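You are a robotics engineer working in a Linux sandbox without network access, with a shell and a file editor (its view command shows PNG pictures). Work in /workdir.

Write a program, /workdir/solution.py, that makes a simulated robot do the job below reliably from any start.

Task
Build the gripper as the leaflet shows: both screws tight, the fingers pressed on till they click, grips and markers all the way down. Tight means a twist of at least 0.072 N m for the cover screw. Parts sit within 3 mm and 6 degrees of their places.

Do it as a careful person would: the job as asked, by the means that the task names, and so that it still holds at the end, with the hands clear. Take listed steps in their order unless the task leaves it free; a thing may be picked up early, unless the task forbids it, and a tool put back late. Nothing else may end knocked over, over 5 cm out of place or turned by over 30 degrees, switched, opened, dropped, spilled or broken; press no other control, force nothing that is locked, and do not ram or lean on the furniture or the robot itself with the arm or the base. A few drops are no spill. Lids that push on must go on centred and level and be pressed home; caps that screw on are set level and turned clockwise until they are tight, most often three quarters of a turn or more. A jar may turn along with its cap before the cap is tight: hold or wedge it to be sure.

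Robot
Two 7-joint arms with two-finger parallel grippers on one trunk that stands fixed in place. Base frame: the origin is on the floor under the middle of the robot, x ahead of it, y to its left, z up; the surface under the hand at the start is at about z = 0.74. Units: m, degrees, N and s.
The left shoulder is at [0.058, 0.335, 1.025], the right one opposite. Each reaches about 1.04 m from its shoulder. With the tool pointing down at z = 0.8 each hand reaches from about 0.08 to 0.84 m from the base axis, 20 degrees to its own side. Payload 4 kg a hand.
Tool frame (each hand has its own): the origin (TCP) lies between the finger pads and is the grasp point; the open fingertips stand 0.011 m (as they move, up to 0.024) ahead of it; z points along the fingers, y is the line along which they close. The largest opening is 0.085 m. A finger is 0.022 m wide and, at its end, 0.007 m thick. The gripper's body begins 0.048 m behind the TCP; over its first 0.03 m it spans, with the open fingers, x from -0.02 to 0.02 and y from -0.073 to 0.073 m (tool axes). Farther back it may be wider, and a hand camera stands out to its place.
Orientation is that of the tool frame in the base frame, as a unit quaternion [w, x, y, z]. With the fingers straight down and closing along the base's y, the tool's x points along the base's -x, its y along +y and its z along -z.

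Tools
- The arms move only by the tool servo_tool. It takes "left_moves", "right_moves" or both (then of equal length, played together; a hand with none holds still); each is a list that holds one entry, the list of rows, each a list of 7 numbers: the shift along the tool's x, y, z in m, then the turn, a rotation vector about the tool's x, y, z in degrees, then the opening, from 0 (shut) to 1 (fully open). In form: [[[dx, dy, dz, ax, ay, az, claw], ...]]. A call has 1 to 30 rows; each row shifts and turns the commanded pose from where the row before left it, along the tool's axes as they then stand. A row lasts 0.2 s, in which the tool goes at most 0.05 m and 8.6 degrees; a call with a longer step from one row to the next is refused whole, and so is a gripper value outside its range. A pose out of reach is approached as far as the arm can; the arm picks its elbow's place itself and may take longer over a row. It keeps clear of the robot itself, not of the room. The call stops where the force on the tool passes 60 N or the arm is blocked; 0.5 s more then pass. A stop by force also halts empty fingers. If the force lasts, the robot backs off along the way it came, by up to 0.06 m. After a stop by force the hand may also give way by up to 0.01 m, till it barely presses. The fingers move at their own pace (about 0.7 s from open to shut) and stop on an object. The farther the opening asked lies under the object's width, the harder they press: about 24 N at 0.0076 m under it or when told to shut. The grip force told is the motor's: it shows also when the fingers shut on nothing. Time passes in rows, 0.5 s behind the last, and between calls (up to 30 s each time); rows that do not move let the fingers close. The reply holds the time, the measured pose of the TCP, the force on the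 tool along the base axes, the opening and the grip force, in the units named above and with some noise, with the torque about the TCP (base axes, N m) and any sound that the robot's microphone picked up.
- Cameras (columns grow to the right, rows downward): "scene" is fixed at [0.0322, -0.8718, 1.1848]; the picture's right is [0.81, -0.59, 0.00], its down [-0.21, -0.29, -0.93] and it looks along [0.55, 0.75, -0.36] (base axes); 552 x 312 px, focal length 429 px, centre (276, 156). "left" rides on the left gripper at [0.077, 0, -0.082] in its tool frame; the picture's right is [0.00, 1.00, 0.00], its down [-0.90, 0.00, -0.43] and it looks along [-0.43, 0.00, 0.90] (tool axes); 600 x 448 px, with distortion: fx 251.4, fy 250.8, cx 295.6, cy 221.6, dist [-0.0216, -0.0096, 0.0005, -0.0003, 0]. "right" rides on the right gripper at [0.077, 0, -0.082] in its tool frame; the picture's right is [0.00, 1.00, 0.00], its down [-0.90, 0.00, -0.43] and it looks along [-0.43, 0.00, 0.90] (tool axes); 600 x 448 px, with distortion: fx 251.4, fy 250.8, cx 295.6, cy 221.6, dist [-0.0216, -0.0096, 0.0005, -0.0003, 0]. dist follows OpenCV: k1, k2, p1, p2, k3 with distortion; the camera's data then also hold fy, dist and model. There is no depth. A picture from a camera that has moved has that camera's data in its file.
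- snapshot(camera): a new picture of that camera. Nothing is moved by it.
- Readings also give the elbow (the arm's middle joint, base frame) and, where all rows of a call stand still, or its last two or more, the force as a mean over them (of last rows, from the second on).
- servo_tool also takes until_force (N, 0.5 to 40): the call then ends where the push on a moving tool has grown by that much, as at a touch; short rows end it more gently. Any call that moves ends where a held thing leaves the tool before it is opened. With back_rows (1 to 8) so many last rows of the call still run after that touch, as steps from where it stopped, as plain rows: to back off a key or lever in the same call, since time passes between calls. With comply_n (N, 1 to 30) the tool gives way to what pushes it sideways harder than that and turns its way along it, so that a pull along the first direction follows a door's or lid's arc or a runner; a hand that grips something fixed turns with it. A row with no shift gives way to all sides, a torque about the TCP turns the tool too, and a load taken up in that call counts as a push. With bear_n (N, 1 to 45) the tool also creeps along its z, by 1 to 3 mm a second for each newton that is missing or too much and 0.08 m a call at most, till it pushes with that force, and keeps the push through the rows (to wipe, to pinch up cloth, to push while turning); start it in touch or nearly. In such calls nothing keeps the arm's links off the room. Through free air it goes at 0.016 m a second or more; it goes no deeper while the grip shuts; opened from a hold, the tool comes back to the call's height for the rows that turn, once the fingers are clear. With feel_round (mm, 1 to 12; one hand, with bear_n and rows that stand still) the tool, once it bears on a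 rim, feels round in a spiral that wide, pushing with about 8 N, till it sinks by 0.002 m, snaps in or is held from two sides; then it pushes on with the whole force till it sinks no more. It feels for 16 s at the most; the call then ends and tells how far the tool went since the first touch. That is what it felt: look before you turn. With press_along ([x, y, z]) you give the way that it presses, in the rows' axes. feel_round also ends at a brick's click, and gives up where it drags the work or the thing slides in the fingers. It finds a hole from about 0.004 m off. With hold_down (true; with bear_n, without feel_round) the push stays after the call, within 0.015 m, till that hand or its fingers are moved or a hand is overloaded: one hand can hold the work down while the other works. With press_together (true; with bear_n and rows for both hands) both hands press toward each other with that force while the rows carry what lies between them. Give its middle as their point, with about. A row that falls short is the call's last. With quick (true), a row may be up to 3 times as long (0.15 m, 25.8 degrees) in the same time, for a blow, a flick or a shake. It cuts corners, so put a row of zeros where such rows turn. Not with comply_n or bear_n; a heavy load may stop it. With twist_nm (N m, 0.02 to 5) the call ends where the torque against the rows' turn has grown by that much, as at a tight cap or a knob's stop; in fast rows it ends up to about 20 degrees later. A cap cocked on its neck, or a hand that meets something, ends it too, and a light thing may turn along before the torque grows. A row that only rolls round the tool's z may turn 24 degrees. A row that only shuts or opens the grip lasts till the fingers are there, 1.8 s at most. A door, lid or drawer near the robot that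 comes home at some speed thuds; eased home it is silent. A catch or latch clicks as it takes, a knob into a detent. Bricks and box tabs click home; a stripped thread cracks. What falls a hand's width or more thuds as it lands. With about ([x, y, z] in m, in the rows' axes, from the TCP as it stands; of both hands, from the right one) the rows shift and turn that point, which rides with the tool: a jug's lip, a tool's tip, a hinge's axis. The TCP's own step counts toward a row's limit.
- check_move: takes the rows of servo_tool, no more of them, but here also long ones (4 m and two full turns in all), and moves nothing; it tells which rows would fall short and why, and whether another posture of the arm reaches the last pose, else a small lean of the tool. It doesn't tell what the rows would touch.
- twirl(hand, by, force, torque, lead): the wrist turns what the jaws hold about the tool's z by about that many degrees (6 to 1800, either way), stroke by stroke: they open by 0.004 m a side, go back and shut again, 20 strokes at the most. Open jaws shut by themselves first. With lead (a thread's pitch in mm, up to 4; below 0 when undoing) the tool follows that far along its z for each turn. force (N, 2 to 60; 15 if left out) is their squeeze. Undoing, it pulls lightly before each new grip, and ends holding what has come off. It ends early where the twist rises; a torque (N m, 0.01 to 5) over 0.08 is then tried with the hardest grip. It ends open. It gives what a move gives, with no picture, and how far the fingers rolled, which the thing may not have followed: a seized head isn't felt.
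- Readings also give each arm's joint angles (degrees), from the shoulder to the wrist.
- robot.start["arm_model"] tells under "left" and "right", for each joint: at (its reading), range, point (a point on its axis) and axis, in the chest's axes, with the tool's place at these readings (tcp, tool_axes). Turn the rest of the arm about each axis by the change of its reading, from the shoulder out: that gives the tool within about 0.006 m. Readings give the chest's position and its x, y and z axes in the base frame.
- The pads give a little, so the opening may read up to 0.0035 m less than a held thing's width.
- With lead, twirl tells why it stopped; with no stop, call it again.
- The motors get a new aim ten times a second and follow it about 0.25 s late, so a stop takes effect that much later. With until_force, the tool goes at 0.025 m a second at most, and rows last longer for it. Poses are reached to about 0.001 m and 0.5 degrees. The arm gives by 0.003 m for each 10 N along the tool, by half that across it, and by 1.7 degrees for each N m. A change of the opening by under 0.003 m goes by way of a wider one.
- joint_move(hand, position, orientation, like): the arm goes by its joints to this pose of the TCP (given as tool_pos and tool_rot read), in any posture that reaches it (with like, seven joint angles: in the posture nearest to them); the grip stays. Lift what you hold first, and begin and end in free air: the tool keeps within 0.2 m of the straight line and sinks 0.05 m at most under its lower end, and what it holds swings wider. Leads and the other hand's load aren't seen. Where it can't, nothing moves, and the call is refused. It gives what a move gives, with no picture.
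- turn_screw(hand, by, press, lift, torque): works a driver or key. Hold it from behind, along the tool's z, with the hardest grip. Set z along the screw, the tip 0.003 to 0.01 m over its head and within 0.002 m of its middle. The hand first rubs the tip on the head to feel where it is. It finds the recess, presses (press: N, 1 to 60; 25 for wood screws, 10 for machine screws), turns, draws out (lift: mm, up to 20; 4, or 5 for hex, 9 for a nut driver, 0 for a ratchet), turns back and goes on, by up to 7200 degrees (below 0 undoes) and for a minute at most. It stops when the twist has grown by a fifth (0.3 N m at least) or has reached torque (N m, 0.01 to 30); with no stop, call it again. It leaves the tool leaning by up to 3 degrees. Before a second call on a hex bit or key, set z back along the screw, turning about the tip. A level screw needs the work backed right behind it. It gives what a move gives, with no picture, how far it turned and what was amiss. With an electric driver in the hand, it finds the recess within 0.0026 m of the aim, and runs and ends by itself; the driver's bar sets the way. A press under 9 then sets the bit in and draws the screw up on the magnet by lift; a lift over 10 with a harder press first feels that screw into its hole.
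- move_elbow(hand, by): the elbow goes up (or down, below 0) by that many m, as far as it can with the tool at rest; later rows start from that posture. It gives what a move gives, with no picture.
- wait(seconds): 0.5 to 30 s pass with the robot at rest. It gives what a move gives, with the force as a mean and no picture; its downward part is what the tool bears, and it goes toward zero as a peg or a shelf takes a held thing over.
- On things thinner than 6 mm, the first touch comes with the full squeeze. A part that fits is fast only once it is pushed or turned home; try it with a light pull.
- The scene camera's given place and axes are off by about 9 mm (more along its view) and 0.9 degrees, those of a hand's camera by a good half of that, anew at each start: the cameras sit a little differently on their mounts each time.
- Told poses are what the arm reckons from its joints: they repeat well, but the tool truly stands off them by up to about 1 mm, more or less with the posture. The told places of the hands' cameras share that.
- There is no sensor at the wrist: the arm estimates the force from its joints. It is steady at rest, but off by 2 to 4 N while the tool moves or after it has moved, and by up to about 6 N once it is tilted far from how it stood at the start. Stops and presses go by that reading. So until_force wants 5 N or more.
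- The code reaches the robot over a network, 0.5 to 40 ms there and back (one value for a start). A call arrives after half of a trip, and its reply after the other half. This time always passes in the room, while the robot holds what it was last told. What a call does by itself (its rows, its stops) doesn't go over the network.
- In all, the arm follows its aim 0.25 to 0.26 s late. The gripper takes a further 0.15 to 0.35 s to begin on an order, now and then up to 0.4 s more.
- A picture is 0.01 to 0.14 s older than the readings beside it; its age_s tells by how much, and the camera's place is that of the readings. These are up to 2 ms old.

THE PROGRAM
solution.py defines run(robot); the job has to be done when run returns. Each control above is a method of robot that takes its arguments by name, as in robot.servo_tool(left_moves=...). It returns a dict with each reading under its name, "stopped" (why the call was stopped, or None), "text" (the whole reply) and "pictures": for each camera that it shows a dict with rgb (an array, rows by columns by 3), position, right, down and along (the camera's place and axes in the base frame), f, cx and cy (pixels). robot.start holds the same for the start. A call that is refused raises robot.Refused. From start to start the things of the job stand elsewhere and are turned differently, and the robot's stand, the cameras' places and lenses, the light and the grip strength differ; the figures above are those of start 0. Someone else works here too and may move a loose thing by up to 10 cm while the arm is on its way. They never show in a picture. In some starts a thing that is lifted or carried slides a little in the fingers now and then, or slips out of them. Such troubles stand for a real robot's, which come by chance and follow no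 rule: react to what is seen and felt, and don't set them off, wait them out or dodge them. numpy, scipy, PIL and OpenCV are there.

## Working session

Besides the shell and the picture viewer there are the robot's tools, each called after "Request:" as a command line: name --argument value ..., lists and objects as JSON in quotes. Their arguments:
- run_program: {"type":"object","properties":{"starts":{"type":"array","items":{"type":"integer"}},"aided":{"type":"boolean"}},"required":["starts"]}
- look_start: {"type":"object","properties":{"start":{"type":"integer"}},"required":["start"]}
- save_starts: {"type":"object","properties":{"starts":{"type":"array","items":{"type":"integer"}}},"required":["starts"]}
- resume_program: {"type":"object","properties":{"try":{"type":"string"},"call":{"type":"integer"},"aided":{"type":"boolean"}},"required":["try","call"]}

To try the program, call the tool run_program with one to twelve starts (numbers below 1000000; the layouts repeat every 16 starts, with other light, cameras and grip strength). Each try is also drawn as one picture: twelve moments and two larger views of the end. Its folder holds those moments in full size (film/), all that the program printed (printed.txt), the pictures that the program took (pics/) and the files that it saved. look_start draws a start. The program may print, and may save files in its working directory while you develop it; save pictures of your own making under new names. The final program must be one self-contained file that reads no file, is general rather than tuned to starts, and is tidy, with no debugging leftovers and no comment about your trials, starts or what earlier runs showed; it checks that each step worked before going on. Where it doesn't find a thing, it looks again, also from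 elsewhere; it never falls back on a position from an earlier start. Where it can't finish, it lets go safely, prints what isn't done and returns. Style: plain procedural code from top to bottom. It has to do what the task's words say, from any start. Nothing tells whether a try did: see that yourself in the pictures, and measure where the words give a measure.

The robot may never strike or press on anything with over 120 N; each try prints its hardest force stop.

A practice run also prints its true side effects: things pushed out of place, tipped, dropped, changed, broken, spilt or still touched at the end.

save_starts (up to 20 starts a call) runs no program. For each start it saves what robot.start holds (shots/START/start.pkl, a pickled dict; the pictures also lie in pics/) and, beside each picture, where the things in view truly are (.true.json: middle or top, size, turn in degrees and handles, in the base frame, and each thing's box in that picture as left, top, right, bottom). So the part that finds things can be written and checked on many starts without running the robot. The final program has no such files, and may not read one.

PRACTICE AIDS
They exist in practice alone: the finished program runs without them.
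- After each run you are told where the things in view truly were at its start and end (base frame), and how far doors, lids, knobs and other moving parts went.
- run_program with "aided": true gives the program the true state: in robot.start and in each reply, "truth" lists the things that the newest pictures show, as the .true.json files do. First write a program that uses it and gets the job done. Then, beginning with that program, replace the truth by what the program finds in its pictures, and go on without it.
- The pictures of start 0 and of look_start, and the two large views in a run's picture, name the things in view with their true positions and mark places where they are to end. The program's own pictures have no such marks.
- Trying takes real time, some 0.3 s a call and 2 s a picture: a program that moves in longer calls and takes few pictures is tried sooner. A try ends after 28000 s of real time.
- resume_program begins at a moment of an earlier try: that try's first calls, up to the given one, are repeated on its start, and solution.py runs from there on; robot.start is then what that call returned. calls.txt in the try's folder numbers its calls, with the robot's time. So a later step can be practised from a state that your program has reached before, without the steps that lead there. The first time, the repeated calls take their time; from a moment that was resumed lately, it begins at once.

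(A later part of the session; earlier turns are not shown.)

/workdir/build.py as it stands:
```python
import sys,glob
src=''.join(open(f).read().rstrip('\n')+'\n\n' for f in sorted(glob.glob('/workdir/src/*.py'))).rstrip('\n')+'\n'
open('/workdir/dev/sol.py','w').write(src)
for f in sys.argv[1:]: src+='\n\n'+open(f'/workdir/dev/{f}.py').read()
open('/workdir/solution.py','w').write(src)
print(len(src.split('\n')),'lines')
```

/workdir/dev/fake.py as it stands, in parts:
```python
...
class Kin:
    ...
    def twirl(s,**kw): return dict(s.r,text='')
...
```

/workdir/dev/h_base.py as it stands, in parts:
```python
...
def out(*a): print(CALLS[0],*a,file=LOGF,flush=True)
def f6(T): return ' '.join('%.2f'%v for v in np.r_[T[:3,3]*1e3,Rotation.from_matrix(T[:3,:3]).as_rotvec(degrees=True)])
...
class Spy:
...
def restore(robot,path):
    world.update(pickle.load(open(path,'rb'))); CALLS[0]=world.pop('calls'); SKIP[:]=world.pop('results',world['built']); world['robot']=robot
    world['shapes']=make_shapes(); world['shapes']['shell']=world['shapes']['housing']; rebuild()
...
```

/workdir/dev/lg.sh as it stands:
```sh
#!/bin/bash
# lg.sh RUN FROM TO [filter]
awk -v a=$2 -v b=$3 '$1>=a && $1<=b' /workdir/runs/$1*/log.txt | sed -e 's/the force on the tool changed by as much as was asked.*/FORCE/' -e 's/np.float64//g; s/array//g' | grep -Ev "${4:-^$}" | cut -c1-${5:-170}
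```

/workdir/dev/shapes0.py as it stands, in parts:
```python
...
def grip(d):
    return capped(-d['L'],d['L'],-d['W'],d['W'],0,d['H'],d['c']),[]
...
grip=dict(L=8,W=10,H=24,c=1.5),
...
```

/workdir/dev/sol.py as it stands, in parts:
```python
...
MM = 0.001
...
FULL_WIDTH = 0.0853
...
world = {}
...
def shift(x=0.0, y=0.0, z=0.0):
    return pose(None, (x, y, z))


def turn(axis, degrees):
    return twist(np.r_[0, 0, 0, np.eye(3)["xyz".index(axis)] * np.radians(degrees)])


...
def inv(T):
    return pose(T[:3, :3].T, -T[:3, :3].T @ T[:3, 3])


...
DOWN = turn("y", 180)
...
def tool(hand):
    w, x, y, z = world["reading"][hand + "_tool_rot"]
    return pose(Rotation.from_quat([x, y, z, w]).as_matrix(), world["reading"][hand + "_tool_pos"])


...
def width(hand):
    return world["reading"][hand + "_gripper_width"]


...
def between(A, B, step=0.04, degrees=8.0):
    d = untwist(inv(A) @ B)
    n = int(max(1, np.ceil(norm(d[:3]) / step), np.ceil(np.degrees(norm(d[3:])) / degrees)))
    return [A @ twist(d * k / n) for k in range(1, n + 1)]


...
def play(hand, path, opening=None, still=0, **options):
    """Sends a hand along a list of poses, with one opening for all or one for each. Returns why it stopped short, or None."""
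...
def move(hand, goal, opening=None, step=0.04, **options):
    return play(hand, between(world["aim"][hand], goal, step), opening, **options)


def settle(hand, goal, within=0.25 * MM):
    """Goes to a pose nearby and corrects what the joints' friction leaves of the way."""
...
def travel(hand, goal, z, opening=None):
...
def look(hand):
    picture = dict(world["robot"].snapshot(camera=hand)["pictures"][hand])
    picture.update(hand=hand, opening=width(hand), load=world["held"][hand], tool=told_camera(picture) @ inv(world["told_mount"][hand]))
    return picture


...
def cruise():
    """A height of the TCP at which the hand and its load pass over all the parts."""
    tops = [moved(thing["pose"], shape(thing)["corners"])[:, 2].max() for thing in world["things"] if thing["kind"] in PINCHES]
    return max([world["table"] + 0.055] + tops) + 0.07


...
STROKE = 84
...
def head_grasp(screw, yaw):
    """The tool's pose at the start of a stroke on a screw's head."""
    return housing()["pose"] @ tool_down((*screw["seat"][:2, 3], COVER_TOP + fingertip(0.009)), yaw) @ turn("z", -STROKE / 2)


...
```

Request:
resume_program --try "021_start1" --call 377 --aided true

```text
start 1: the program ran to its end; ended at 755 s after 66 calls; force stops 0; side effects: gr housing is still touched; gr cover is still touched; picture: runs/022_start1/film.png
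truly, at the start (base frame, m): gripper housing middle [0.495, -0.165, 0.766], turned 170.0 degrees; servo middle [0.621, 0.095, 0.762], turned -140.0 degrees; pinion middle [0.723, 0.032, 0.745], turned -114.0 degrees; jaw rack middle [0.652, -0.097, 0.757], turned -13.0 degrees; jaw rack middle [0.55, -0.453, 0.757], turned 65.0 degrees; slotted cover middle [0.492, 0.109, 0.744], turned -64.0 degrees; finger grip middle [0.905, 0.088, 0.752], turned -150.0 degrees; finger marker middle [0.624, -0.212, 0.749], turned -138.0 degrees; finger grip middle [0.729, -0.066, 0.752], turned 90.0 degrees; finger marker middle [0.742, -0.224, 0.749], turned 114.0 degrees; cover screw middle [0.713, -0.125, 0.75], turned 16.0 degrees; cover screw middle [0.643, -0.053, 0.75], turned 102.0 degrees; gripper finger middle [0.756, -0.28, 0.767], turned 44.0 degrees; gripper finger middle [0.687, 0.161, 0.767], turned -73.0 degrees; cross screwdriver middle [0.738, -0.442, 0.755], turned -156.0 degrees; rover battery middle [0.559, -0.63, 0.753], turned -90.0 degrees
truly, at the end (base frame, m): gripper housing middle [0.389, -0.022, 0.764], turned -92.0 degrees; servo middle [0.389, -0.021, 0.768], turned -92.0 degrees; pinion middle [0.389, -0.021, 0.785], turned -132.0 degrees; jaw rack middle [0.383, -0.015, 0.797], turned -92.0 degrees; jaw rack middle [0.395, -0.026, 0.797], turned 87.0 degrees; slotted cover middle [0.389, -0.021, 0.795], turned -92.0 degrees; finger grip middle [0.905, 0.088, 0.752], turned -150.0 degrees; finger marker middle [0.624, -0.212, 0.749], turned -138.0 degrees; finger grip middle [0.729, -0.066, 0.752], turned 90.0 degrees; finger marker middle [0.742, -0.224, 0.749], turned 114.0 degrees; cover screw middle [0.387, -0.082, 0.792], turned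 -73.0 degrees; gripper finger middle [0.756, -0.28, 0.767], turned 44.0 degrees; gripper finger middle [0.687, 0.161, 0.767], turned -73.0 degrees
```

```bash
cd /workdir; cut -c1-230 runs/022_start1/log.txt
```

```text
312 [(-92.0, [0.388, -0.022, 0.764]), (116.0, [0.386, -0.082, 0.793])]
314    > fingers rolled: 50.0
314    > strokes: 1
314 {'by': 50, 'force': 15, 'lead': 0.7, 'torque': 0.1} None w 0.0149 387.10 -80.70 824.40 0.00 -0.12 64.93 [-0.05, -0.23, -0.18] [-1.5, 0.6, 2.3]
315 [(-92.0, [0.389, -0.021, 0.764]), (66.0, [0.387, -0.081, 0.793])]
317 stroke None
318 [(-92.0, [0.389, -0.022, 0.764]), (47.0, [0.387, -0.082, 0.793])]
322    > fingers rolled: 50.0
322    > strokes: 2
322 {'by': 50, 'force': 15, 'lead': 0.7, 'torque': 0.1} None w 0.0144 386.90 -80.60 823.50 -0.26 0.26 94.62 [0.13, -0.37, -0.25] [-0.9, 0.4, 2.0]
323 [(-92.0, [0.389, -0.021, 0.764]), (44.0, [0.387, -0.081, 0.793])]
325 stroke None
326 [(-92.0, [0.389, -0.022, 0.764]), (14.0, [0.387, -0.082, 0.793])]
330    > fingers rolled: 0.0
330    > strokes: 0
330    > stopped: the grip shut on nothing
330 {'by': 50, 'force': 15, 'lead': 0.7, 'torque': 0.1} the grip shut on nothing w 0.0 387.00 -80.50 826.60 -0.55 0.27 114.75 [-0.12, -0.39, -0.11] [-0.4, 0.8, 2.0]
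331 [(-92.0, [0.389, -0.021, 0.764]), (-15.0, [0.391, 0.039, 0.797])]
333 stroke None
334 [(-92.0, [0.389, -0.022, 0.764]), (-54.0, [0.387, -0.082, 0.792])]
338    > fingers rolled: 16.0
338    > strokes: 2
338    > stopped: the twist at the wrist rose to the torque asked for
338 {'by': 50, 'force': 15, 'lead': 0.7, 'torque': 0.1} the twist at the wrist rose to the torque asked for w 0.0125 386.60 -80.20 823.70 -0.26 0.26 90.81 [0.07, -0.57, -0.11] [-2.0, -0.1, 0.9]
339 [(-92.0, [0.389, -0.021, 0.764]), (-56.0, [0.387, -0.081, 0.792])]
341 stroke None
342 [(-92.0, [0.389, -0.022, 0.764]), (-66.0, [0.387, -0.082, 0.792])]
346    > fingers rolled: 27.0
346    > strokes: 2
346    > stopped: the twist at the wrist rose to the torque asked for
346 {'by': 50, 'force': 15, 'lead': 0.7, 'torque': 0.1} the twist at the wrist rose to the torque asked for w 0.0144 387.20 -80.50 823.60 -0.25 0.12 79.45 [0.14, -0.18, -0.23] [1.1, -0.4, 2.6]
347 [(-92.0, [0.389, -0.021, 0.764]), (-68.0, [0.387, -0.081, 0.792])]
349    > stopped in row 4 (right hand): the held thing left the tool; the commanded pose is now the measured one
349 stroke stopped in row 4 (right hand): the held thing left the tool; the commanded pose is now the measured one
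350 [(-92.0, [0.389, -0.021, 0.764])]
354    > fingers rolled: 0.0
354    > strokes: 0
354    > stopped: the grip shut on nothing
354 {'by': 50, 'force': 15, 'lead': 0.7, 'torque': 0.1} the grip shut on nothing w 0.0 386.90 -80.40 826.60 -0.27 0.41 114.34 [-0.11, -0.23, -0.24] [-0.2, 0.8, 0.5]
355 [(-92.0, [0.389, -0.021, 0.764]), (-15.0, [0.391, 0.039, 0.797])]
357    > stopped in row 5 (right hand): the held thing left the tool; the commanded pose is now the measured one
357 stroke stopped in row 5 (right hand): the held thing left the tool; the commanded pose is now the measured one
358 [(-92.0, [0.389, -0.021, 0.764])]
362    > fingers rolled: 0.0
362    > strokes: 0
362    > stopped: the jaws are shut, and hold nothing
362 {'by': 50, 'force': 15, 'lead': 0.7, 'torque': 0.1} the jaws are shut, and hold nothing w 0.0 387.00 -80.80 826.50 -0.41 0.27 114.65 [0.12, -0.22, -0.25] [-0.4, -0.4, -1.1]
363 [(-92.0, [0.389, -0.021, 0.764]), (-15.0, [0.391, 0.039, 0.797])]
365    > stopped in row 4 (right hand): the held thing left the tool; the commanded pose is now the measured one
365 stroke stopped in row 4 (right hand): the held thing left the tool; the commanded pose is now the measured one
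366 [(-92.0, [0.389, -0.021, 0.764])]
370    > fingers rolled: 31.0
370    > strokes: 2
370    > stopped: the twist at the wrist rose to the torque asked for
370 {'by': 50, 'force': 15, 'lead': 0.7, 'torque': 0.1} the twist at the wrist rose to the torque asked for w 0.0144 387.90 -79.80 823.40 -0.74 0.25 78.39 [0.11, -0.22, -0.26] [-0.5, 0.5, 1.3]
371 [(-92.0, [0.389, -0.021, 0.764]), (-71.0, [0.388, -0.081, 0.792])]
373 stroke None
374 [(-92.0, [0.388, -0.022, 0.764]), (-73.0, [0.386, -0.082, 0.792])]
```

```bash
cd /workdir; cat > dev/h_x1.py <<'EOF'
def run(robot):
    robot=Spy(robot); restore(robot,'/workdir/runs/021_start1/ck_0310.pkl'); hand='right'
    def tw(**kw):
        r=robot.twirl(hand=hand,**kw); world['reading']=r; world['aim'][hand]=tool(hand)
        return '%s %s w %.4f z %.1f'%(kw,' '.join(l for l in r['text'].split('\n') if l.startswith(('fingers r','strokes','stopped'))),r[hand+'_gripper_width'],tool(hand)[2,3]*1e3)
    def yaw():
        robot.snapshot(camera=hand); return [(t['yaw'],t['centre'][2]) for t in TRUTH['now'] if t['name'] in('cover screw',) and t['centre'][1]<-.05]
    def back(dz): move(hand,start@shift(z=-.003),.015,still=2); settle(hand,start@shift(z=dz*MM),.4*MM if dz<1 else 9)
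    world['reading']=robot.wait(seconds=.5); world['aim'][hand]=start=tool(hand); world['claw'][hand]=.015/FULL_WIDTH; out('X',yaw(),f6(start@DOWN))
    start=shift(z=.8228-start[2,3])@start
    for k in range(9):
        back(1.5); s=start@shift(z=1.5*MM); z0=tool(hand)[2,3]
        play(hand,[],0.,still=2); w=width(hand); z1=tool(hand)[2,3]
        why=play(hand,between(s,s@turn('z',STROKE),degrees=21.1),still=1); w2=width(hand); z2=tool(hand)[2,3]; play(hand,[],.015,still=1)
        out('X stroke',why and why[:50],'w',w,w2,'z %.1f %.1f %.1f'%(z0*1e3,z1*1e3,z2*1e3),yaw())
    for dz in (0,1.5):
      for tq in (.085,.1,.13,.16,.2,.3):
        back(dz); move(hand,world['aim'][hand]@turn('z',15)); m=tw(by=50,force=15,lead=.7,torque=tq); out('X',dz,m,yaw())
    for F in (3,6,10,15,25,40):
        back(1.5); m=tw(by=-60,force=40); out('X undo',m,yaw()); 
        for k in range(2):
            back(0.3); m=tw(by=60,force=F); out('X',m,yaw())
EOF
python build.py h_base h_x1
```

```text
1744 lines
```

Request:
resume_program --try "021_start1" --call 377 --aided true

```text
start 1: the program ran to its end; ended at 1126 s after 260 calls; force stops 0; side effects: gr housing is still touched; gr cover is still touched; picture: runs/023_start1/film.png
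truly, at the start (base frame, m): gripper housing middle [0.495, -0.165, 0.766], turned 170.0 degrees; servo middle [0.621, 0.095, 0.762], turned -140.0 degrees; pinion middle [0.723, 0.032, 0.745], turned -114.0 degrees; jaw rack middle [0.652, -0.097, 0.757], turned -13.0 degrees; jaw rack middle [0.55, -0.453, 0.757], turned 65.0 degrees; slotted cover middle [0.492, 0.109, 0.744], turned -64.0 degrees; finger grip middle [0.905, 0.088, 0.752], turned -150.0 degrees; finger marker middle [0.624, -0.212, 0.749], turned -138.0 degrees; finger grip middle [0.729, -0.066, 0.752], turned 90.0 degrees; finger marker middle [0.742, -0.224, 0.749], turned 114.0 degrees; cover screw middle [0.713, -0.125, 0.75], turned 16.0 degrees; cover screw middle [0.643, -0.053, 0.75], turned 102.0 degrees; gripper finger middle [0.756, -0.28, 0.767], turned 44.0 degrees; gripper finger middle [0.687, 0.161, 0.767], turned -73.0 degrees; cross screwdriver middle [0.738, -0.442, 0.755], turned -156.0 degrees; rover battery middle [0.559, -0.63, 0.753], turned -90.0 degrees
truly, at the end (base frame, m): gripper housing middle [0.389, -0.022, 0.764], turned -92.0 degrees; jaw rack middle [0.383, -0.018, 0.797], turned -92.0 degrees; jaw rack middle [0.395, -0.023, 0.797], turned 87.0 degrees; slotted cover middle [0.389, -0.021, 0.795], turned -92.0 degrees; finger grip middle [0.905, 0.088, 0.752], turned -150.0 degrees; finger marker middle [0.624, -0.212, 0.749], turned -138.0 degrees; finger grip middle [0.729, -0.066, 0.752], turned 90.0 degrees; finger marker middle [0.742, -0.224, 0.749], turned 114.0 degrees; cover screw middle [0.391, 0.038, 0.797], turned -15.0 degrees; cover screw middle [0.387, -0.082, 0.792], turned -67.0 degrees; gripper finger middle [0.756, -0.28, 0.767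], turned 44.0 degrees; gripper finger middle [0.687, 0.161, 0.767], turned -73.0 degrees
```

```bash
cd /workdir; grep -E ' X|Error' runs/023_start1/log.txt | cut -c1-220
```

```text
312 X [(116.0, 0.793)] 387.10 -80.60 824.30 -0.29 0.29 129.84
318 X stroke None w 0.0089 0.0089 z 823.3 823.2 823.2 [(32.0, 0.793)]
324 X stroke None w 0.0089 0.0089 z 823.1 823.1 823.1 [(-34.0, 0.793)]
330 X stroke None w 0.0089 0.0089 z 823.0 822.9 823.2 [(-55.0, 0.792)]
336 X stroke None w 0.0089 0.0089 z 822.9 822.9 823.0 [(-57.0, 0.792)]
342 X stroke None w 0.0089 0.0089 z 823.1 823.1 823.2 [(-58.0, 0.793)]
348 X stroke None w 0.0089 0.0089 z 823.2 822.9 823.1 [(-59.0, 0.792)]
354 X stroke None w 0.0089 0.0089 z 822.9 822.9 823.0 [(-60.0, 0.792)]
360 X stroke None w 0.0089 0.0089 z 823.0 823.0 823.2 [(-62.0, 0.792)]
366 X stroke None w 0.0089 0.0089 z 823.0 823.0 823.1 [(-63.0, 0.792)]
375 X 0 {'by': 50, 'force': 15, 'lead': 0.7, 'torque': 0.085} fingers rolled: 50.0 strokes: 1 w 0.0151 z 824.4 [(-68.0, 0.792)]
380 X 0 {'by': 50, 'force': 15, 'lead': 0.7, 'torque': 0.1} fingers rolled: 50.0 strokes: 2 w 0.0156 z 824.1 [(-71.0, 0.792)]
385 X 0 {'by': 50, 'force': 15, 'lead': 0.7, 'torque': 0.13} fingers rolled: 50.0 strokes: 1 w 0.0149 z 823.7 [(-71.0, 0.792)]
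391 X 0 {'by': 50, 'force': 15, 'lead': 0.7, 'torque': 0.16} fingers rolled: 50.0 strokes: 1 w 0.0144 z 823.9 [(-74.0, 0.792)]
398 X 0 {'by': 50, 'force': 15, 'lead': 0.7, 'torque': 0.2} fingers rolled: 50.0 strokes: 1 w 0.0144 z 823.1 [(-77.0, 0.792)]
408 X 0 {'by': 50, 'force': 15, 'lead': 0.7, 'torque': 0.3} fingers rolled: 50.0 strokes: 1 w 0.0144 z 824.5 [(-79.0, 0.792)]
413 X 1.5 {'by': 50, 'force': 15, 'lead': 0.7, 'torque': 0.085} fingers rolled: 18.0 strokes: 2 stopped: the twist at the wrist rose to the torque asked for w 0.0149 z 823.2 [(-79.0, 0.792)]
418 X 1.5 {'by': 50, 'force': 15, 'lead': 0.7, 'torque': 0.1} fingers rolled: 50.0 strokes: 2 w 0.0144 z 823.1 [(-84.0, 0.792)]
423 X 1.5 {'by': 50, 'force': 15, 'lead': 0.7, 'torque': 0.13} fingers rolled: 50.0 strokes: 1 w 0.0151 z 823.7 [(-84.0, 0.792)]
428 X 1.5 {'by': 50, 'force': 15, 'lead': 0.7, 'torque': 0.16} fingers rolled: 50.0 strokes: 1 w 0.0144 z 823.2 [(-85.0, 0.792)]
433 X 1.5 {'by': 50, 'force': 15, 'lead': 0.7, 'torque': 0.2} fingers rolled: 50.0 strokes: 1 w 0.0144 z 824.1 [(-85.0, 0.792)]
438 X 1.5 {'by': 50, 'force': 15, 'lead': 0.7, 'torque': 0.3} fingers rolled: 50.0 strokes: 1 w 0.0144 z 823.3 [(-85.0, 0.792)]
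442 X undo {'by': -60, 'force': 40} fingers rolled: -60.0 strokes: 1 w 0.0151 z 824.2 [(-27.0, 0.792)]
451 X {'by': 60, 'force': 3} fingers rolled: 60.0 strokes: 3 w 0.0144 z 823.1 [(-53.0, 0.792)]
460 X {'by': 60, 'force': 3} fingers rolled: 60.0 strokes: 2 w 0.0156 z 823.2 [(-61.0, 0.792)]
464 X undo {'by': -60, 'force': 40} fingers rolled: -60.0 strokes: 1 w 0.0144 z 824.6 [(-22.0, 0.792)]
473 X {'by': 60, 'force': 6} fingers rolled: 60.0 strokes: 1 w 0.0144 z 824.3 [(-63.0, 0.792)]
482 X {'by': 60, 'force': 6} fingers rolled: 60.0 strokes: 1 w 0.0144 z 823.4 [(-66.0, 0.792)]
486 X undo {'by': -60, 'force': 40} fingers rolled: -60.0 strokes: 1 w 0.0144 z 823.2 [(-56.0, 0.792)]
495 X {'by': 60, 'force': 10} fingers rolled: 60.0 strokes: 1 w 0.0144 z 823.5 [(-64.0, 0.792)]
504 X {'by': 60, 'force': 10} fingers rolled: 60.0 strokes: 1 w 0.0144 z 824.4 [(-67.0, 0.792)]
508 X undo {'by': -60, 'force': 40} fingers rolled: -60.0 strokes: 2 w 0.0144 z 823.5 [(-23.0, 0.792)]
517 X {'by': 60, 'force': 15} fingers rolled: 60.0 strokes: 1 w 0.0144 z 823.4 [(-63.0, 0.792)]
526 X {'by': 60, 'force': 15} fingers rolled: 60.0 strokes: 1 w 0.0144 z 823.6 [(-67.0, 0.792)]
530 X undo {'by': -60, 'force': 40} fingers rolled: -60.0 strokes: 1 w 0.0144 z 823.6 [(-56.0, 0.792)]
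539 X {'by': 60, 'force': 25} fingers rolled: 60.0 strokes: 1 w 0.0149 z 824.1 [(-56.0, 0.792)]
548 X {'by': 60, 'force': 25} fingers rolled: 60.0 strokes: 1 w 0.0144 z 823.3 [(-57.0, 0.792)]
552 X undo {'by': -60, 'force': 40} fingers rolled: -60.0 strokes: 1 w 0.0144 z 825.2 [(-24.0, 0.792)]
561 X {'by': 60, 'force': 40} fingers rolled: 60.0 strokes: 1 w 0.0144 z 823.3 [(-63.0, 0.792)]
570 X {'by': 60, 'force': 40} fingers rolled: 60.0 strokes: 1 w 0.0144 z 823.4 [(-67.0, 0.792)]
```

```bash
cd /workdir
ls runs/018*/; cut -c1-200 runs/018*/printed.txt | head -60; ls runs/018*/*.py 2>/dev/null
```

```text
calls.txt
film
film.png
p
pics
printed.txt
solution.py
0.8301 0.0089 36.8
['0.3/2.2', '0.8/3.7', '1.5/5.5', '1.5/8.4', '1.6/10.5', '1.7/12.6', '1.8/14.8', '2.0/18.9', '2.1/20.7', '2.2/22.7', '2.3/24.2', '2.5/26.0', '2.7/27.9', '3.4/29.6', '3.5/32.1', '3.6/34.3', '3.7/38.0',
runs/018_start4/solution.py
```

```bash
cd /workdir; cat runs/018*/printed.txt; tail -25 runs/018*/solution.py; grep -n screwdriver -r shots/1/*.json | head -2 | cut -c1-400; python - <<'EOF'
import pickle
p=pickle.load(open('/workdir/runs/021_start1/p/0008.pkl','rb'))
print([t for t in p['truth'] if 'driver' in t['name']])
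EOF
```

```text
0.8301 0.0089 36.8
['0.3/2.2', '0.8/3.7', '1.5/5.5', '1.5/8.4', '1.6/10.5', '1.7/12.6', '1.8/14.8', '2.0/18.9', '2.1/20.7', '2.2/22.7', '2.3/24.2', '2.5/26.0', '2.7/27.9', '3.4/29.6', '3.5/32.1', '3.6/34.3', '3.7/38.0', '3.7/39.7', '3.7/42.3', '3.7/43.9'] 36.7 0.0092 [([0.393, -0.018, 0.798], 105.0, 2)] [([0.451, 0.0, 0.766], 18.0, 2)]
    seat=housing()['pose']@(parent['seat'] if parent else np.eye(4))@rel
    plan=plan_pick(thing,seat); print('=====',kind,plan[0],plan[2:]); pick(thing,*plan); put(plan[0],parent,rel,depth*MM,press); return plan[0]
def run(robot):
    setup(Spy(robot)); truth_survey(); checkpoint('survey')
    h=housing(); goal=shift(h['pose'][0,3]+.03,h['pose'][1,3],h['pose'][2,3])@turn('z',heading(h['pose'])-22)
    try:
        hd=step('servo',None,shift(z=7.8*MM),45); release(hd); servo=world['built'][-1]; checkpoint('servo')
        hd=step('pinion',servo,shift(z=34*MM)@turn('z',-heading(servo['seat'])),10); release(hd); checkpoint('pinion')
        racks=[]
        for a in (0,180):
            hd=step('rack',None,turn('z',a)@shift(-36*MM,0,42.1*MM),10.5); release(hd); racks.append(world['built'][-1]); checkpoint('rack%d'%a)
        hd=step('cover',None,shift(z=52.5*MM),23.5); release(hd); cover=world['built'][-1]; checkpoint('cover')
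        hd=step('screw',cover,shift(60*MM,0,-7.7*MM),15.5); checkpoint('screw_in')
    finally: pickle.dump(LOG,open('log.pkl','wb'))


def tr(name):
    return [(t['centre'],t['yaw'],t['tilt']) for t in TRUTH['now'] if t['name']==name]
def run(robot):
    restore(robot,'/workdir/runs/012_start4/ck_screw_in.pkl'); hd='right'
    play(hd,[],.015,still=2); play(hd,[],0,still=3); z0=tool(hd)[2,3]; f0=force(hd)[2]; print(z0,width(hd),world['reading'][hd+'_grasp_force'])
    out=[]
    for k in range(20):
        play(hd,[world['aim'][hd]@shift(z=.0013)],still=3); out.append('%.1f/%.1f'%((z0-tool(hd)[2,3])*1e3,world['reading'][hd+'_mean force'][2]-f0))
    print(out,world['reading'][hd+'_grasp_force'],width(hd),tr('cover screw'),tr('gripper housing')); look(hd)grep: shots/1/*.json: No such file or directory
Traceback (most recent call last):
  File "<stdin>", line 2, in <module>
FileNotFoundError: [Errno 2] No such file or directory: '/workdir/runs/021_start1/p/0008.pkl'
```

```bash
cd /workdir; cat > dev/h_x1.py <<'EOF'
def run(robot):
    robot=Spy(robot); restore(robot,'/workdir/runs/021_start1/ck_0310.pkl'); hand='right'
    def yaw():
        robot.snapshot(camera=hand); return [t['yaw'] for t in TRUTH['now'] if t['name'] in('cover screw',) and t['centre'][1]<-.05]
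    def back(T): move(hand,T@shift(z=-.003),.015,still=2); move(hand,T,.015,still=2)
    world['reading']=robot.wait(seconds=.5); world['aim'][hand]=start=tool(hand); world['claw'][hand]=.015/FULL_WIDTH
    start=shift(z=.8228-start[2,3])@start; s=start@shift(z=1.2*MM)
    for w in (8,8,8,8,7.3,7.3,6.5,6.5,5.5,5.5,4,4,2,2,0,0,0):
        back(s); play(hand,[],w*MM,still=4); g=world['reading'][hand+'_grasp_force']
        why=play(hand,between(s,s@turn('z',STROKE),degrees=21.1),still=1); play(hand,[],.015,still=1)
        out('X stroke',w,'grip',g,world['reading'][hand+'_contact_force'],why and why[:50],yaw())
    for w,sg in ((0,1),(0,-1),(5.5,1)):
        m=start@turn('z',42); back(m); play(hand,[],w*MM,still=4); T0=tool(hand); f0=np.array(world['reading'][hand+'_mean force']); o=[]; g=world['reading'][hand+'_grasp_force']
        for k in range(18):
            why=play(hand,[world['aim'][hand]@shift(x=sg*.001)],still=3)
            o.append('%.1f/%.1f'%((inv(T0)@tool(hand))[0,3]*1e3,(np.array(world['reading'].get(hand+'_mean force',f0))-f0)@T0[:3,0]))
            if why: o.append(why[:60]); break
        play(hand,[],.015,still=2); out('X side',w,g,' '.join(o),yaw(),[t['centre'] for t in TRUTH['now'] if 'housing' in t['name']])
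EOF
python build.py h_base h_x1
```

```text
1740 lines
```

Request:
resume_program --try "021_start1" --call 377 --aided true

```text
start 1: the program ran to its end; ended at 841 s after 171 calls; force stops 0; side effects: gr housing is still touched; gr cover is still touched; picture: runs/024_start1/film.png
truly, at the start (base frame, m): gripper housing middle [0.495, -0.165, 0.766], turned 170.0 degrees; servo middle [0.621, 0.095, 0.762], turned -140.0 degrees; pinion middle [0.723, 0.032, 0.745], turned -114.0 degrees; jaw rack middle [0.652, -0.097, 0.757], turned -13.0 degrees; jaw rack middle [0.55, -0.453, 0.757], turned 65.0 degrees; slotted cover middle [0.492, 0.109, 0.744], turned -64.0 degrees; finger grip middle [0.905, 0.088, 0.752], turned -150.0 degrees; finger marker middle [0.624, -0.212, 0.749], turned -138.0 degrees; finger grip middle [0.729, -0.066, 0.752], turned 90.0 degrees; finger marker middle [0.742, -0.224, 0.749], turned 114.0 degrees; cover screw middle [0.713, -0.125, 0.75], turned 16.0 degrees; cover screw middle [0.643, -0.053, 0.75], turned 102.0 degrees; gripper finger middle [0.756, -0.28, 0.767], turned 44.0 degrees; gripper finger middle [0.687, 0.161, 0.767], turned -73.0 degrees; cross screwdriver middle [0.738, -0.442, 0.755], turned -156.0 degrees; rover battery middle [0.559, -0.63, 0.753], turned -90.0 degrees
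truly, at the end (base frame, m): gripper housing middle [0.389, -0.023, 0.764], turned -92.0 degrees; jaw rack middle [0.383, -0.016, 0.797], turned -92.0 degrees; jaw rack middle [0.395, -0.028, 0.797], turned 87.0 degrees; slotted cover middle [0.389, -0.022, 0.795], turned -92.0 degrees; finger grip middle [0.905, 0.088, 0.752], turned -150.0 degrees; finger marker middle [0.624, -0.212, 0.749], turned -138.0 degrees; finger grip middle [0.729, -0.066, 0.752], turned 90.0 degrees; finger marker middle [0.742, -0.224, 0.749], turned 114.0 degrees; cover screw middle [0.391, 0.037, 0.797], turned -15.0 degrees; cover screw middle [0.387, -0.083, 0.792], turned -72.0 degrees; gripper finger middle [0.756, -0.28, 0.767], turned 44.0 degrees; gripper finger middle [0.687, 0.161, 0.767], turned -73.0 degrees
```

```bash
cd /workdir; grep -E ' X|Error' runs/024_start1/log.txt | cut -c1-320
```

```text
317 X stroke 8 grip 5.2 [-0.5, -0.7, 4.4] None [48.0]
323 X stroke 8 grip 0.5 [0.2, -1.7, 5.3] None [41.0]
329 X stroke 8 grip 3.6 [-1.6, 0.5, 1.2] None [36.0]
335 X stroke 8 grip 5.2 [0.9, 0.8, 2.0] None [30.0]
341 X stroke 7.3 grip 5.3 [-0.2, 1.9, 0.9] None [26.0]
347 X stroke 7.3 grip 5.6 [-0.9, 0.6, 1.6] None [25.0]
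353 X stroke 6.5 grip 5.8 [-0.4, 0.7, 0.4] None [24.0]
359 X stroke 6.5 grip 6.1 [-0.8, -0.1, 1.4] stopped in row 4 (right hand): the held thing left [24.0]
365 X stroke 5.5 grip 11.7 [-1.9, 0.6, 2.3] None [16.0]
371 X stroke 5.5 grip 27.6 [-0.6, 0.9, 0.8] None [-10.0]
377 X stroke 4 grip 16.1 [-1.4, 1.2, 2.2] None [-11.0]
383 X stroke 4 grip 14.4 [-0.3, -0.4, 4.8] None [-11.0]
389 X stroke 2 grip 31.3 [0.0, -0.6, 1.1] None [-26.0]
395 X stroke 2 grip 24.5 [-0.3, -0.5, 1.2] None [-29.0]
401 X stroke 0 grip 38.7 [1.0, 1.0, 2.0] None [-66.0]
407 X stroke 0 grip 38.8 [-1.0, -0.3, 1.3] None [-69.0]
413 X stroke 0 grip 38.9 [-0.5, -0.1, 0.5] None [-72.0]
435 X side 0 28.6 0.0/1.1 0.3/-1.5 1.5/-0.7 2.8/-1.1 3.0/-1.5 4.6/-1.7 6.0/-1.7 6.2/-3.2 8.1/-2.2 9.3/-2.6 9.7/-3.3 10.4/-2.4 12.1/-2.0 13.3/-1.7 14.2/-1.8 15.2/-2.4 16.5/-2.1 stopped in row 4 (right hand): the held thing left the tool; [-72.0] [[0.389, -0.022, 0.764]]
458 X side 0 39.3 -0.2/3.9 -0.3/4.0 -0.5/7.0 -0.9/9.1 -1.2/9.0 -1.8/11.7 -2.3/13.1 -2.5/13.3 -2.9/14.6 -3.4/15.3 -4.0/16.3 -4.4/16.9 -5.0/18.2 -6.0/19.6 -6.2/19.2 -6.5/21.5 -6.8/22.1 -7.3/23.4 [-72.0] [[0.389, -0.021, 0.764]]
481 X side 5.5 11.1 0.2/-2.9 0.5/-4.5 0.8/-4.6 1.5/-6.9 2.1/-6.7 2.7/-6.9 5.6/-6.7 5.7/-5.8 6.2/-8.2 6.6/-7.9 9.3/-5.7 9.4/-4.8 9.7/-7.9 12.4/-6.1 12.5/-5.4 12.7/-8.3 14.8/-6.5 15.0/-7.7 [-72.0] [[0.389, -0.023, 0.764]]
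```

```bash
cd /workdir
cat > dev/h_x1.py <<'EOF'
def run(robot):
    robot=Spy(robot); restore(robot,'/workdir/runs/021_start1/ck_0310.pkl'); hand='right'
    def yaw():
        robot.snapshot(camera=hand); return [(t['yaw'],t['centre']) for t in TRUTH['now'] if t['name'] in('cover screw','gripper housing') and t['centre'][1]<0]
    world['reading']=robot.wait(seconds=.5); world['aim'][hand]=start=tool(hand); world['claw'][hand]=.015/FULL_WIDTH
    world['aim']['left']=tool('left'); play('left',[],.08,still=2)
    start=shift(z=.8285-start[2,3])@start; move(hand,start,still=1)
    for w,F in ((0,10),(0,10),(0,20),(0,20),(0,30),(0,45),(0,45),(0,45),(3,45),(3,45),(5,45),(5,45),(6.5,45),(6.5,45)):
        move(hand,start,w*MM,still=3)
        play(hand,[],still=5,bear_n=F); z=tool(hand)[2,3]; f=world['reading'][hand+'_contact_force']; s=world['aim'][hand]
        why=play(hand,[s,s]+between(s,s@turn('z',STROKE),degrees=21.1),still=1,bear_n=F); f2=world['reading'][hand+'_contact_force']; T2=tool(hand); w2=width(hand)
        move(hand,shift(z=.8285-T2[2,3])@T2,still=2); move(hand,start@shift(z=-.006),.03,still=2)
        out('X stroke',w,F,'z %.1f'%(z*1e3),f,f2,f6(T2@DOWN),w2,why and why[:50],yaw(),world['reading']['t'])
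EOF
python build.py h_base h_x1
```

```text
1735 lines
```

Request:
resume_program --try "021_start1" --call 377 --aided true

```text
start 1: the program ran to its end; ended at 758 s after 87 calls; force stops 0; side effects: gr cover is still touched; picture: runs/025_start1/film.png
truly, at the start (base frame, m): gripper housing middle [0.495, -0.165, 0.766], turned 170.0 degrees; servo middle [0.621, 0.095, 0.762], turned -140.0 degrees; pinion middle [0.723, 0.032, 0.745], turned -114.0 degrees; jaw rack middle [0.652, -0.097, 0.757], turned -13.0 degrees; jaw rack middle [0.55, -0.453, 0.757], turned 65.0 degrees; slotted cover middle [0.492, 0.109, 0.744], turned -64.0 degrees; finger grip middle [0.905, 0.088, 0.752], turned -150.0 degrees; finger marker middle [0.624, -0.212, 0.749], turned -138.0 degrees; finger grip middle [0.729, -0.066, 0.752], turned 90.0 degrees; finger marker middle [0.742, -0.224, 0.749], turned 114.0 degrees; cover screw middle [0.713, -0.125, 0.75], turned 16.0 degrees; cover screw middle [0.643, -0.053, 0.75], turned 102.0 degrees; gripper finger middle [0.756, -0.28, 0.767], turned 44.0 degrees; gripper finger middle [0.687, 0.161, 0.767], turned -73.0 degrees; cross screwdriver middle [0.738, -0.442, 0.755], turned -156.0 degrees; rover battery middle [0.559, -0.63, 0.753], turned -90.0 degrees
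truly, at the end (base frame, m): gripper housing middle [0.389, -0.021, 0.764], turned -93.0 degrees; jaw rack middle [0.383, -0.013, 0.797], turned -93.0 degrees; jaw rack middle [0.395, -0.027, 0.797], turned 86.0 degrees; slotted cover middle [0.389, -0.02, 0.795], turned -93.0 degrees; finger grip middle [0.905, 0.088, 0.752], turned -150.0 degrees; finger marker middle [0.624, -0.212, 0.749], turned -138.0 degrees; finger grip middle [0.729, -0.066, 0.752], turned 90.0 degrees; finger marker middle [0.742, -0.224, 0.749], turned 114.0 degrees; cover screw middle [0.392, 0.039, 0.797], turned -17.0 degrees; cover screw middle [0.386, -0.081, 0.793], turned -11.0 degrees; gripper finger middle [0.756, -0.28, 0.767], turned 44.0 degrees; gripper finger middle [0.687, 0.161, 0.767], turned -73.0 degrees
```

```bash
cd /workdir; grep -E ' X|Error' runs/025_start1/log.txt | cut -c1-320;  grep -v ' X' runs/025_start1/log.txt | head -8 | cut -c1-200
```

```text
319 X stroke 0 10 z 826.7 [-1.8, -0.5, 10.6] [-1.6, -2.1, 9.0] 388.00 -81.10 826.70 -0.24 -0.12 45.90 0.0 None [(-92.0, [0.388, -0.022, 0.764]), (40.0, [0.386, -0.082, 0.793])] 613.4
325 X stroke 0 10 z 824.9 [-1.6, -0.9, 10.4] [0.1, 0.1, 9.5] 387.80 -80.20 826.60 -0.12 -0.35 45.69 0.0 None [(-92.0, [0.389, -0.022, 0.764]), (3.0, [0.386, -0.081, 0.793])] 624.2
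331 X stroke 0 20 z 823.3 [-3.5, -3.8, 19.3] [-1.2, -1.0, 20.7] 387.60 -79.70 823.00 -0.24 -0.12 46.16 0.0089 None [(-93.0, [0.388, -0.022, 0.764]), (-6.0, [0.385, -0.082, 0.793])] 634.9
337 X stroke 0 20 z 823.0 [-2.0, -2.3, 18.5] [-0.7, -0.8, 19.5] 386.40 -80.70 823.10 -0.35 -0.00 45.90 0.0089 None [(-93.0, [0.388, -0.022, 0.764]), (-9.0, [0.385, -0.082, 0.793])] 645.7
343 X stroke 0 30 z 822.8 [-3.4, -3.6, 28.6] [-3.5, -1.6, 28.8] 386.90 -80.80 823.00 0.00 -0.00 46.16 0.0089 None [(-92.0, [0.389, -0.022, 0.764]), (-10.0, [0.386, -0.082, 0.793])] 656.4
349 X stroke 0 45 z 822.7 [-4.9, -3.8, 45.2] [-4.1, -3.3, 48.8] 388.20 -80.20 822.60 -0.12 -0.00 46.05 0.0089 None [(-92.0, [0.389, -0.021, 0.764]), (-10.0, [0.386, -0.081, 0.793])] 667.6
355 X stroke 0 45 z 822.8 [-5.1, -5.8, 46.9] [-4.9, -5.1, 45.3] 386.20 -81.50 822.80 -0.12 -0.00 45.54 0.0089 None [(-93.0, [0.388, -0.022, 0.764]), (-10.0, [0.386, -0.082, 0.793])] 678.3
361 X stroke 0 45 z 822.7 [-6.0, -4.3, 44.6] [-5.5, -3.8, 46.6] 386.60 -80.40 822.80 -0.47 -0.00 46.16 0.0089 None [(-93.0, [0.389, -0.021, 0.764]), (-10.0, [0.386, -0.081, 0.793])] 689.5
367 X stroke 3 45 z 822.8 [-6.8, -7.2, 45.7] [-6.1, -4.2, 45.7] 386.70 -80.40 822.90 -0.35 0.12 45.64 0.0089 None [(-93.0, [0.389, -0.021, 0.764]), (-11.0, [0.386, -0.081, 0.793])] 701.2
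373 X stroke 3 45 z 822.9 [-8.1, -5.3, 45.7] [-6.5, -4.3, 45.9] 386.40 -80.50 822.90 -0.35 0.12 45.64 0.0089 None [(-93.0, [0.389, -0.021, 0.764]), (-11.0, [0.386, -0.081, 0.793])] 712.0
379 X stroke 5 45 z 822.9 [-6.4, -3.8, 44.5] [-8.2, -5.4, 46.7] 386.00 -81.00 822.90 -0.12 -0.00 45.69 0.0089 None [(-93.0, [0.389, -0.021, 0.764]), (-11.0, [0.385, -0.081, 0.793])] 723.8
385 X stroke 5 45 z 822.7 [-8.4, -5.4, 44.8] [-8.0, -3.9, 43.8] 386.70 -80.40 822.90 -0.35 0.12 45.90 0.0089 None [(-93.0, [0.389, -0.021, 0.764]), (-11.0, [0.386, -0.081, 0.793])] 735.1
391 X stroke 6.5 45 z 823.3 [-7.4, -6.9, 44.3] [-7.9, -3.4, 46.6] 386.10 -80.70 822.80 -0.35 0.12 46.16 0.0089 None [(-93.0, [0.389, -0.021, 0.764]), (-11.0, [0.386, -0.081, 0.793])] 746.8
397 X stroke 6.5 45 z 822.9 [-6.9, -7.3, 45.4] [-9.8, -5.1, 45.0] 385.60 -81.50 822.90 -0.24 0.12 45.90 0.0089 None [(-93.0, [0.389, -0.021, 0.764]), (-11.0, [0.386, -0.081, 0.793])] 757.9
```

```bash
cd /workdir; cat > dev/h_x1.py <<'EOF'
def run(robot):
    robot=Spy(robot); restore(robot,'/workdir/runs/021_start1/ck_0310.pkl'); hand='right'
    def yaw():
        robot.snapshot(camera=hand); return [(t['yaw'],t['centre']) for t in TRUTH['now'] if t['name'] in('cover screw','gripper housing') and t['centre'][1]<0]
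    world['reading']=robot.wait(seconds=.5); world['aim'][hand]=start=tool(hand); world['claw'][hand]=.015/FULL_WIDTH
    world['aim']['left']=tool('left'); play('left',[],.08,still=2)
    start=shift(z=.8285-start[2,3])@start; move(hand,start,still=1)
    for w,F in ((0,10),(0,10),(0,20),(0,20),(0,30),(0,30),(0,45),(0,45),(0,45),(0,45),(0,45)):
        E=shift(y=-.004-w*MM/2)
        move(hand,start@E,w*MM,still=3); settle(hand,start@E,.3*MM)
        play(hand,[],still=5,bear_n=F); z=tool(hand)[2,3]; f=world['reading'][hand+'_contact_force']; s=world['aim'][hand]
        why=play(hand,[s,s]+[T@E for T in between(s@inv(E),s@inv(E)@turn('z',STROKE))],still=1,bear_n=F); f2=world['reading'][hand+'_contact_force']; T2=tool(hand); w2=width(hand)
        move(hand,shift(z=.8285-T2[2,3])@T2,still=2); move(hand,start@shift(z=-.006),.03,still=2)
        out('X stroke',w,F,'z %.1f'%(z*1e3),f,f2,f6(T2@inv(E)@DOWN),w2,why and why[:50],yaw(),world['reading']['t'])
    play(hand,[],.03,still=2); move(hand,start@shift(z=.003),still=2); look(hand)
EOF
python build.py h_base h_x1
```

```text
1737 lines
```

Request:
resume_program --try "021_start1" --call 377 --aided true

```text
start 1: the program ran to its end; ended at 778 s after 133 calls; force stops 0; side effects: gr cover is still touched; gr screw1 is still touched; picture: runs/026_start1/film.png
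truly, at the start (base frame, m): gripper housing middle [0.495, -0.165, 0.766], turned 170.0 degrees; servo middle [0.621, 0.095, 0.762], turned -140.0 degrees; pinion middle [0.723, 0.032, 0.745], turned -114.0 degrees; jaw rack middle [0.652, -0.097, 0.757], turned -13.0 degrees; jaw rack middle [0.55, -0.453, 0.757], turned 65.0 degrees; slotted cover middle [0.492, 0.109, 0.744], turned -64.0 degrees; finger grip middle [0.905, 0.088, 0.752], turned -150.0 degrees; finger marker middle [0.624, -0.212, 0.749], turned -138.0 degrees; finger grip middle [0.729, -0.066, 0.752], turned 90.0 degrees; finger marker middle [0.742, -0.224, 0.749], turned 114.0 degrees; cover screw middle [0.713, -0.125, 0.75], turned 16.0 degrees; cover screw middle [0.643, -0.053, 0.75], turned 102.0 degrees; gripper finger middle [0.756, -0.28, 0.767], turned 44.0 degrees; gripper finger middle [0.687, 0.161, 0.767], turned -73.0 degrees; cross screwdriver middle [0.738, -0.442, 0.755], turned -156.0 degrees; rover battery middle [0.559, -0.63, 0.753], turned -90.0 degrees
truly, at the end (base frame, m): gripper housing middle [0.397, -0.031, 0.764], turned -86.0 degrees; jaw rack middle [0.39, -0.03, 0.797], turned -86.0 degrees; jaw rack middle [0.403, -0.031, 0.797], turned 94.0 degrees; slotted cover middle [0.396, -0.03, 0.795], turned -86.0 degrees; finger grip middle [0.905, 0.088, 0.752], turned -150.0 degrees; finger marker middle [0.624, -0.212, 0.749], turned -138.0 degrees; finger grip middle [0.729, -0.066, 0.752], turned 90.0 degrees; finger marker middle [0.742, -0.224, 0.749], turned 114.0 degrees; cover screw middle [0.392, 0.029, 0.797], turned -9.0 degrees; cover screw middle [0.401, -0.09, 0.793], turned -1.0 degrees; gripper finger middle [0.756, -0.28, 0.767], turned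 44.0 degrees; gripper finger middle [0.687, 0.161, 0.767], turned -73.0 degrees
```

```bash
cd /workdir; grep -E ' X|Error' runs/026_start1/log.txt | cut -c1-320;  grep -v ' X' runs/026_start1/log.txt | head -8 | cut -c1-200
```

```text
323 X stroke 0 10 z 826.7 [-3.4, -1.4, 10.4] [0.0, -2.2, 7.6] 388.43 -80.81 826.58 -0.35 -0.00 45.80 0.0 None [(-92.0, [0.389, -0.022, 0.764]), (47.0, [0.387, -0.082, 0.793])] 616.7
335 X stroke 0 10 z 826.6 [-1.7, -1.6, 9.1] [-0.4, 1.1, 12.2] 389.14 -80.20 826.37 -0.35 -0.24 45.64 0.0 None [(-92.0, [0.389, -0.022, 0.764]), (22.0, [0.387, -0.082, 0.793])] 632.9
345 X stroke 0 20 z 823.2 [-3.9, -6.3, 18.7] [-2.8, 0.3, 20.1] 388.62 -79.32 823.11 0.35 -0.47 46.01 0.0089 None [(-90.0, [0.392, -0.021, 0.764]), (3.0, [0.392, -0.081, 0.793])] 647.2
357 X stroke 0 20 z 823.3 [-4.5, -6.6, 19.3] [-0.7, 2.1, 18.6] 390.71 -79.14 823.00 0.12 -0.35 46.31 0.0089 None [(-90.0, [0.392, -0.023, 0.764]), (-2.0, [0.392, -0.083, 0.793])] 663.4
369 X stroke 0 30 z 823.1 [-6.5, -6.3, 29.8] [1.1, -1.3, 30.0] 392.63 -77.62 822.99 0.12 -0.47 45.90 0.0089 None [(-89.0, [0.393, -0.022, 0.764]), (-3.0, [0.393, -0.082, 0.793])] 679.6
381 X stroke 0 30 z 823.1 [-5.8, -6.2, 31.7] [-0.9, -1.8, 31.5] 392.63 -78.41 823.09 -0.12 -0.24 45.80 0.0089 None [(-89.0, [0.392, -0.023, 0.764]), (-4.0, [0.393, -0.083, 0.793])] 696.3
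393 X stroke 0 45 z 823.1 [-9.4, -7.6, 44.5] [-1.4, -4.5, 44.4] 393.83 -78.31 822.97 0.00 -1.06 45.79 0.0089 None [(-89.0, [0.393, -0.023, 0.764]), (-4.0, [0.394, -0.083, 0.793])] 712.0
405 X stroke 0 45 z 823.2 [-8.6, -8.8, 39.6] [-2.0, -1.2, 42.3] 392.72 -79.32 822.87 -0.24 -0.59 46.05 0.0089 None [(-89.0, [0.393, -0.024, 0.764]), (-4.0, [0.394, -0.084, 0.793])] 728.6
417 X stroke 0 45 z 822.9 [-8.4, -10.6, 45.7] [-1.6, -5.3, 45.1] 393.02 -80.13 822.97 -0.24 -0.71 46.16 0.0089 None [(-89.0, [0.392, -0.025, 0.764]), (-4.0, [0.394, -0.085, 0.793])] 744.4
429 X stroke 0 45 z 823.1 [-8.7, -8.7, 43.3] [0.8, -4.5, 45.5] 395.53 -80.71 823.05 -0.47 -0.59 45.79 0.0089 None [(-88.0, [0.394, -0.026, 0.764]), (-4.0, [0.395, -0.086, 0.793])] 760.3
440 X stroke 0 45 z 822.7 [-9.1, -5.8, 43.2] [-5.7, 2.7, 45.2] 391.69 -77.16 822.68 -0.24 -0.35 46.67 0.0 None [(-86.0, [0.397, -0.031, 0.764]), (-1.0, [0.401, -0.09, 0.793])] 776.4
435    > stopped in row 2 (right hand): the held thing left the tool; the commanded pose is now the measured one
```

```bash
cd /workdir
cat > dev/h_x1.py <<'EOF'
def run(robot):
    robot=Spy(robot); restore(robot,'/workdir/runs/021_start1/ck_0310.pkl'); hand='right'
    screw=world['built'][-2]; start=shift(z=.0052)@head_grasp(screw,180)@turn('z',STROKE/2)
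    travel(hand,start,cruise(),.015)
    for w in (7,5.5,4,2.5,1,0,0):
        move(hand,start@shift(z=-.002),.015,still=2); settle(hand,start,.3*MM); play(hand,[],w*MM,still=8); g=world['reading'][hand+'_grasp_force']
        T0=tool(hand); f0=np.array(world['reading'][hand+'_mean force']); o=[]; A=world['aim'][hand]
        for k in range(1,28):
            why=play(hand,[A@shift(z=k*.001)],still=4); d=(inv(T0)@tool(hand))[2,3]*1e3
            o.append('%.1f/%.0f'%(d,(np.array(world['reading'].get(hand+'_mean force',f0))-f0)[2]))
            if why or d>3.6: o.append(str(why)[:60]); break
        g2=world['reading'][hand+'_grasp_force']; w2=width(hand)
        move(hand,A@shift(z=d*MM),still=1); play(hand,[],.015,still=2); robot.snapshot(camera=hand)
        out('X',w,g,g2,w2,'z0 %.1f'%(T0[2,3]*1e3),' '.join(o),[(t['yaw'],t['centre'][2]) for t in TRUTH['now'] if 'screw'in t['name'] and 'driver' not in t['name']])
EOF
python build.py h_base h_x1
```

```text
1736 lines
```

Request:
resume_program --try "021_start1" --call 310 --aided true

```text
start 1: the program ran to its end; ended at 738 s after 222 calls; force stops 3, the hardest at 60 N; side effects: none; picture: runs/027_start1/film.png
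truly, at the start (base frame, m): gripper housing middle [0.495, -0.165, 0.766], turned 170.0 degrees; servo middle [0.621, 0.095, 0.762], turned -140.0 degrees; pinion middle [0.723, 0.032, 0.745], turned -114.0 degrees; jaw rack middle [0.652, -0.097, 0.757], turned -13.0 degrees; jaw rack middle [0.55, -0.453, 0.757], turned 65.0 degrees; slotted cover middle [0.492, 0.109, 0.744], turned -64.0 degrees; finger grip middle [0.905, 0.088, 0.752], turned -150.0 degrees; finger marker middle [0.624, -0.212, 0.749], turned -138.0 degrees; finger grip middle [0.729, -0.066, 0.752], turned 90.0 degrees; finger marker middle [0.742, -0.224, 0.749], turned 114.0 degrees; cover screw middle [0.713, -0.125, 0.75], turned 16.0 degrees; cover screw middle [0.643, -0.053, 0.75], turned 102.0 degrees; gripper finger middle [0.756, -0.28, 0.767], turned 44.0 degrees; gripper finger middle [0.687, 0.161, 0.767], turned -73.0 degrees; cross screwdriver middle [0.738, -0.442, 0.755], turned -156.0 degrees; rover battery middle [0.559, -0.63, 0.753], turned -90.0 degrees
truly, at the end (base frame, m): gripper housing middle [0.391, -0.019, 0.764], turned -91.0 degrees; servo middle [0.391, -0.019, 0.768], turned -91.0 degrees; pinion middle [0.391, -0.019, 0.785], turned -143.0 degrees; jaw rack middle [0.386, -0.011, 0.797], turned -91.0 degrees; jaw rack middle [0.397, -0.027, 0.797], turned 89.0 degrees; slotted cover middle [0.392, -0.019, 0.795], turned -91.0 degrees; finger grip middle [0.905, 0.088, 0.752], turned -150.0 degrees; finger marker middle [0.624, -0.212, 0.749], turned -138.0 degrees; finger grip middle [0.729, -0.066, 0.752], turned 90.0 degrees; finger marker middle [0.742, -0.224, 0.749], turned 114.0 degrees; cover screw middle [0.391, -0.079, 0.797], turned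 -4.0 degrees; gripper finger middle [0.756, -0.28, 0.767], turned 44.0 degrees; gripper finger middle [0.687, 0.161, 0.767], turned -73.0 degrees
```

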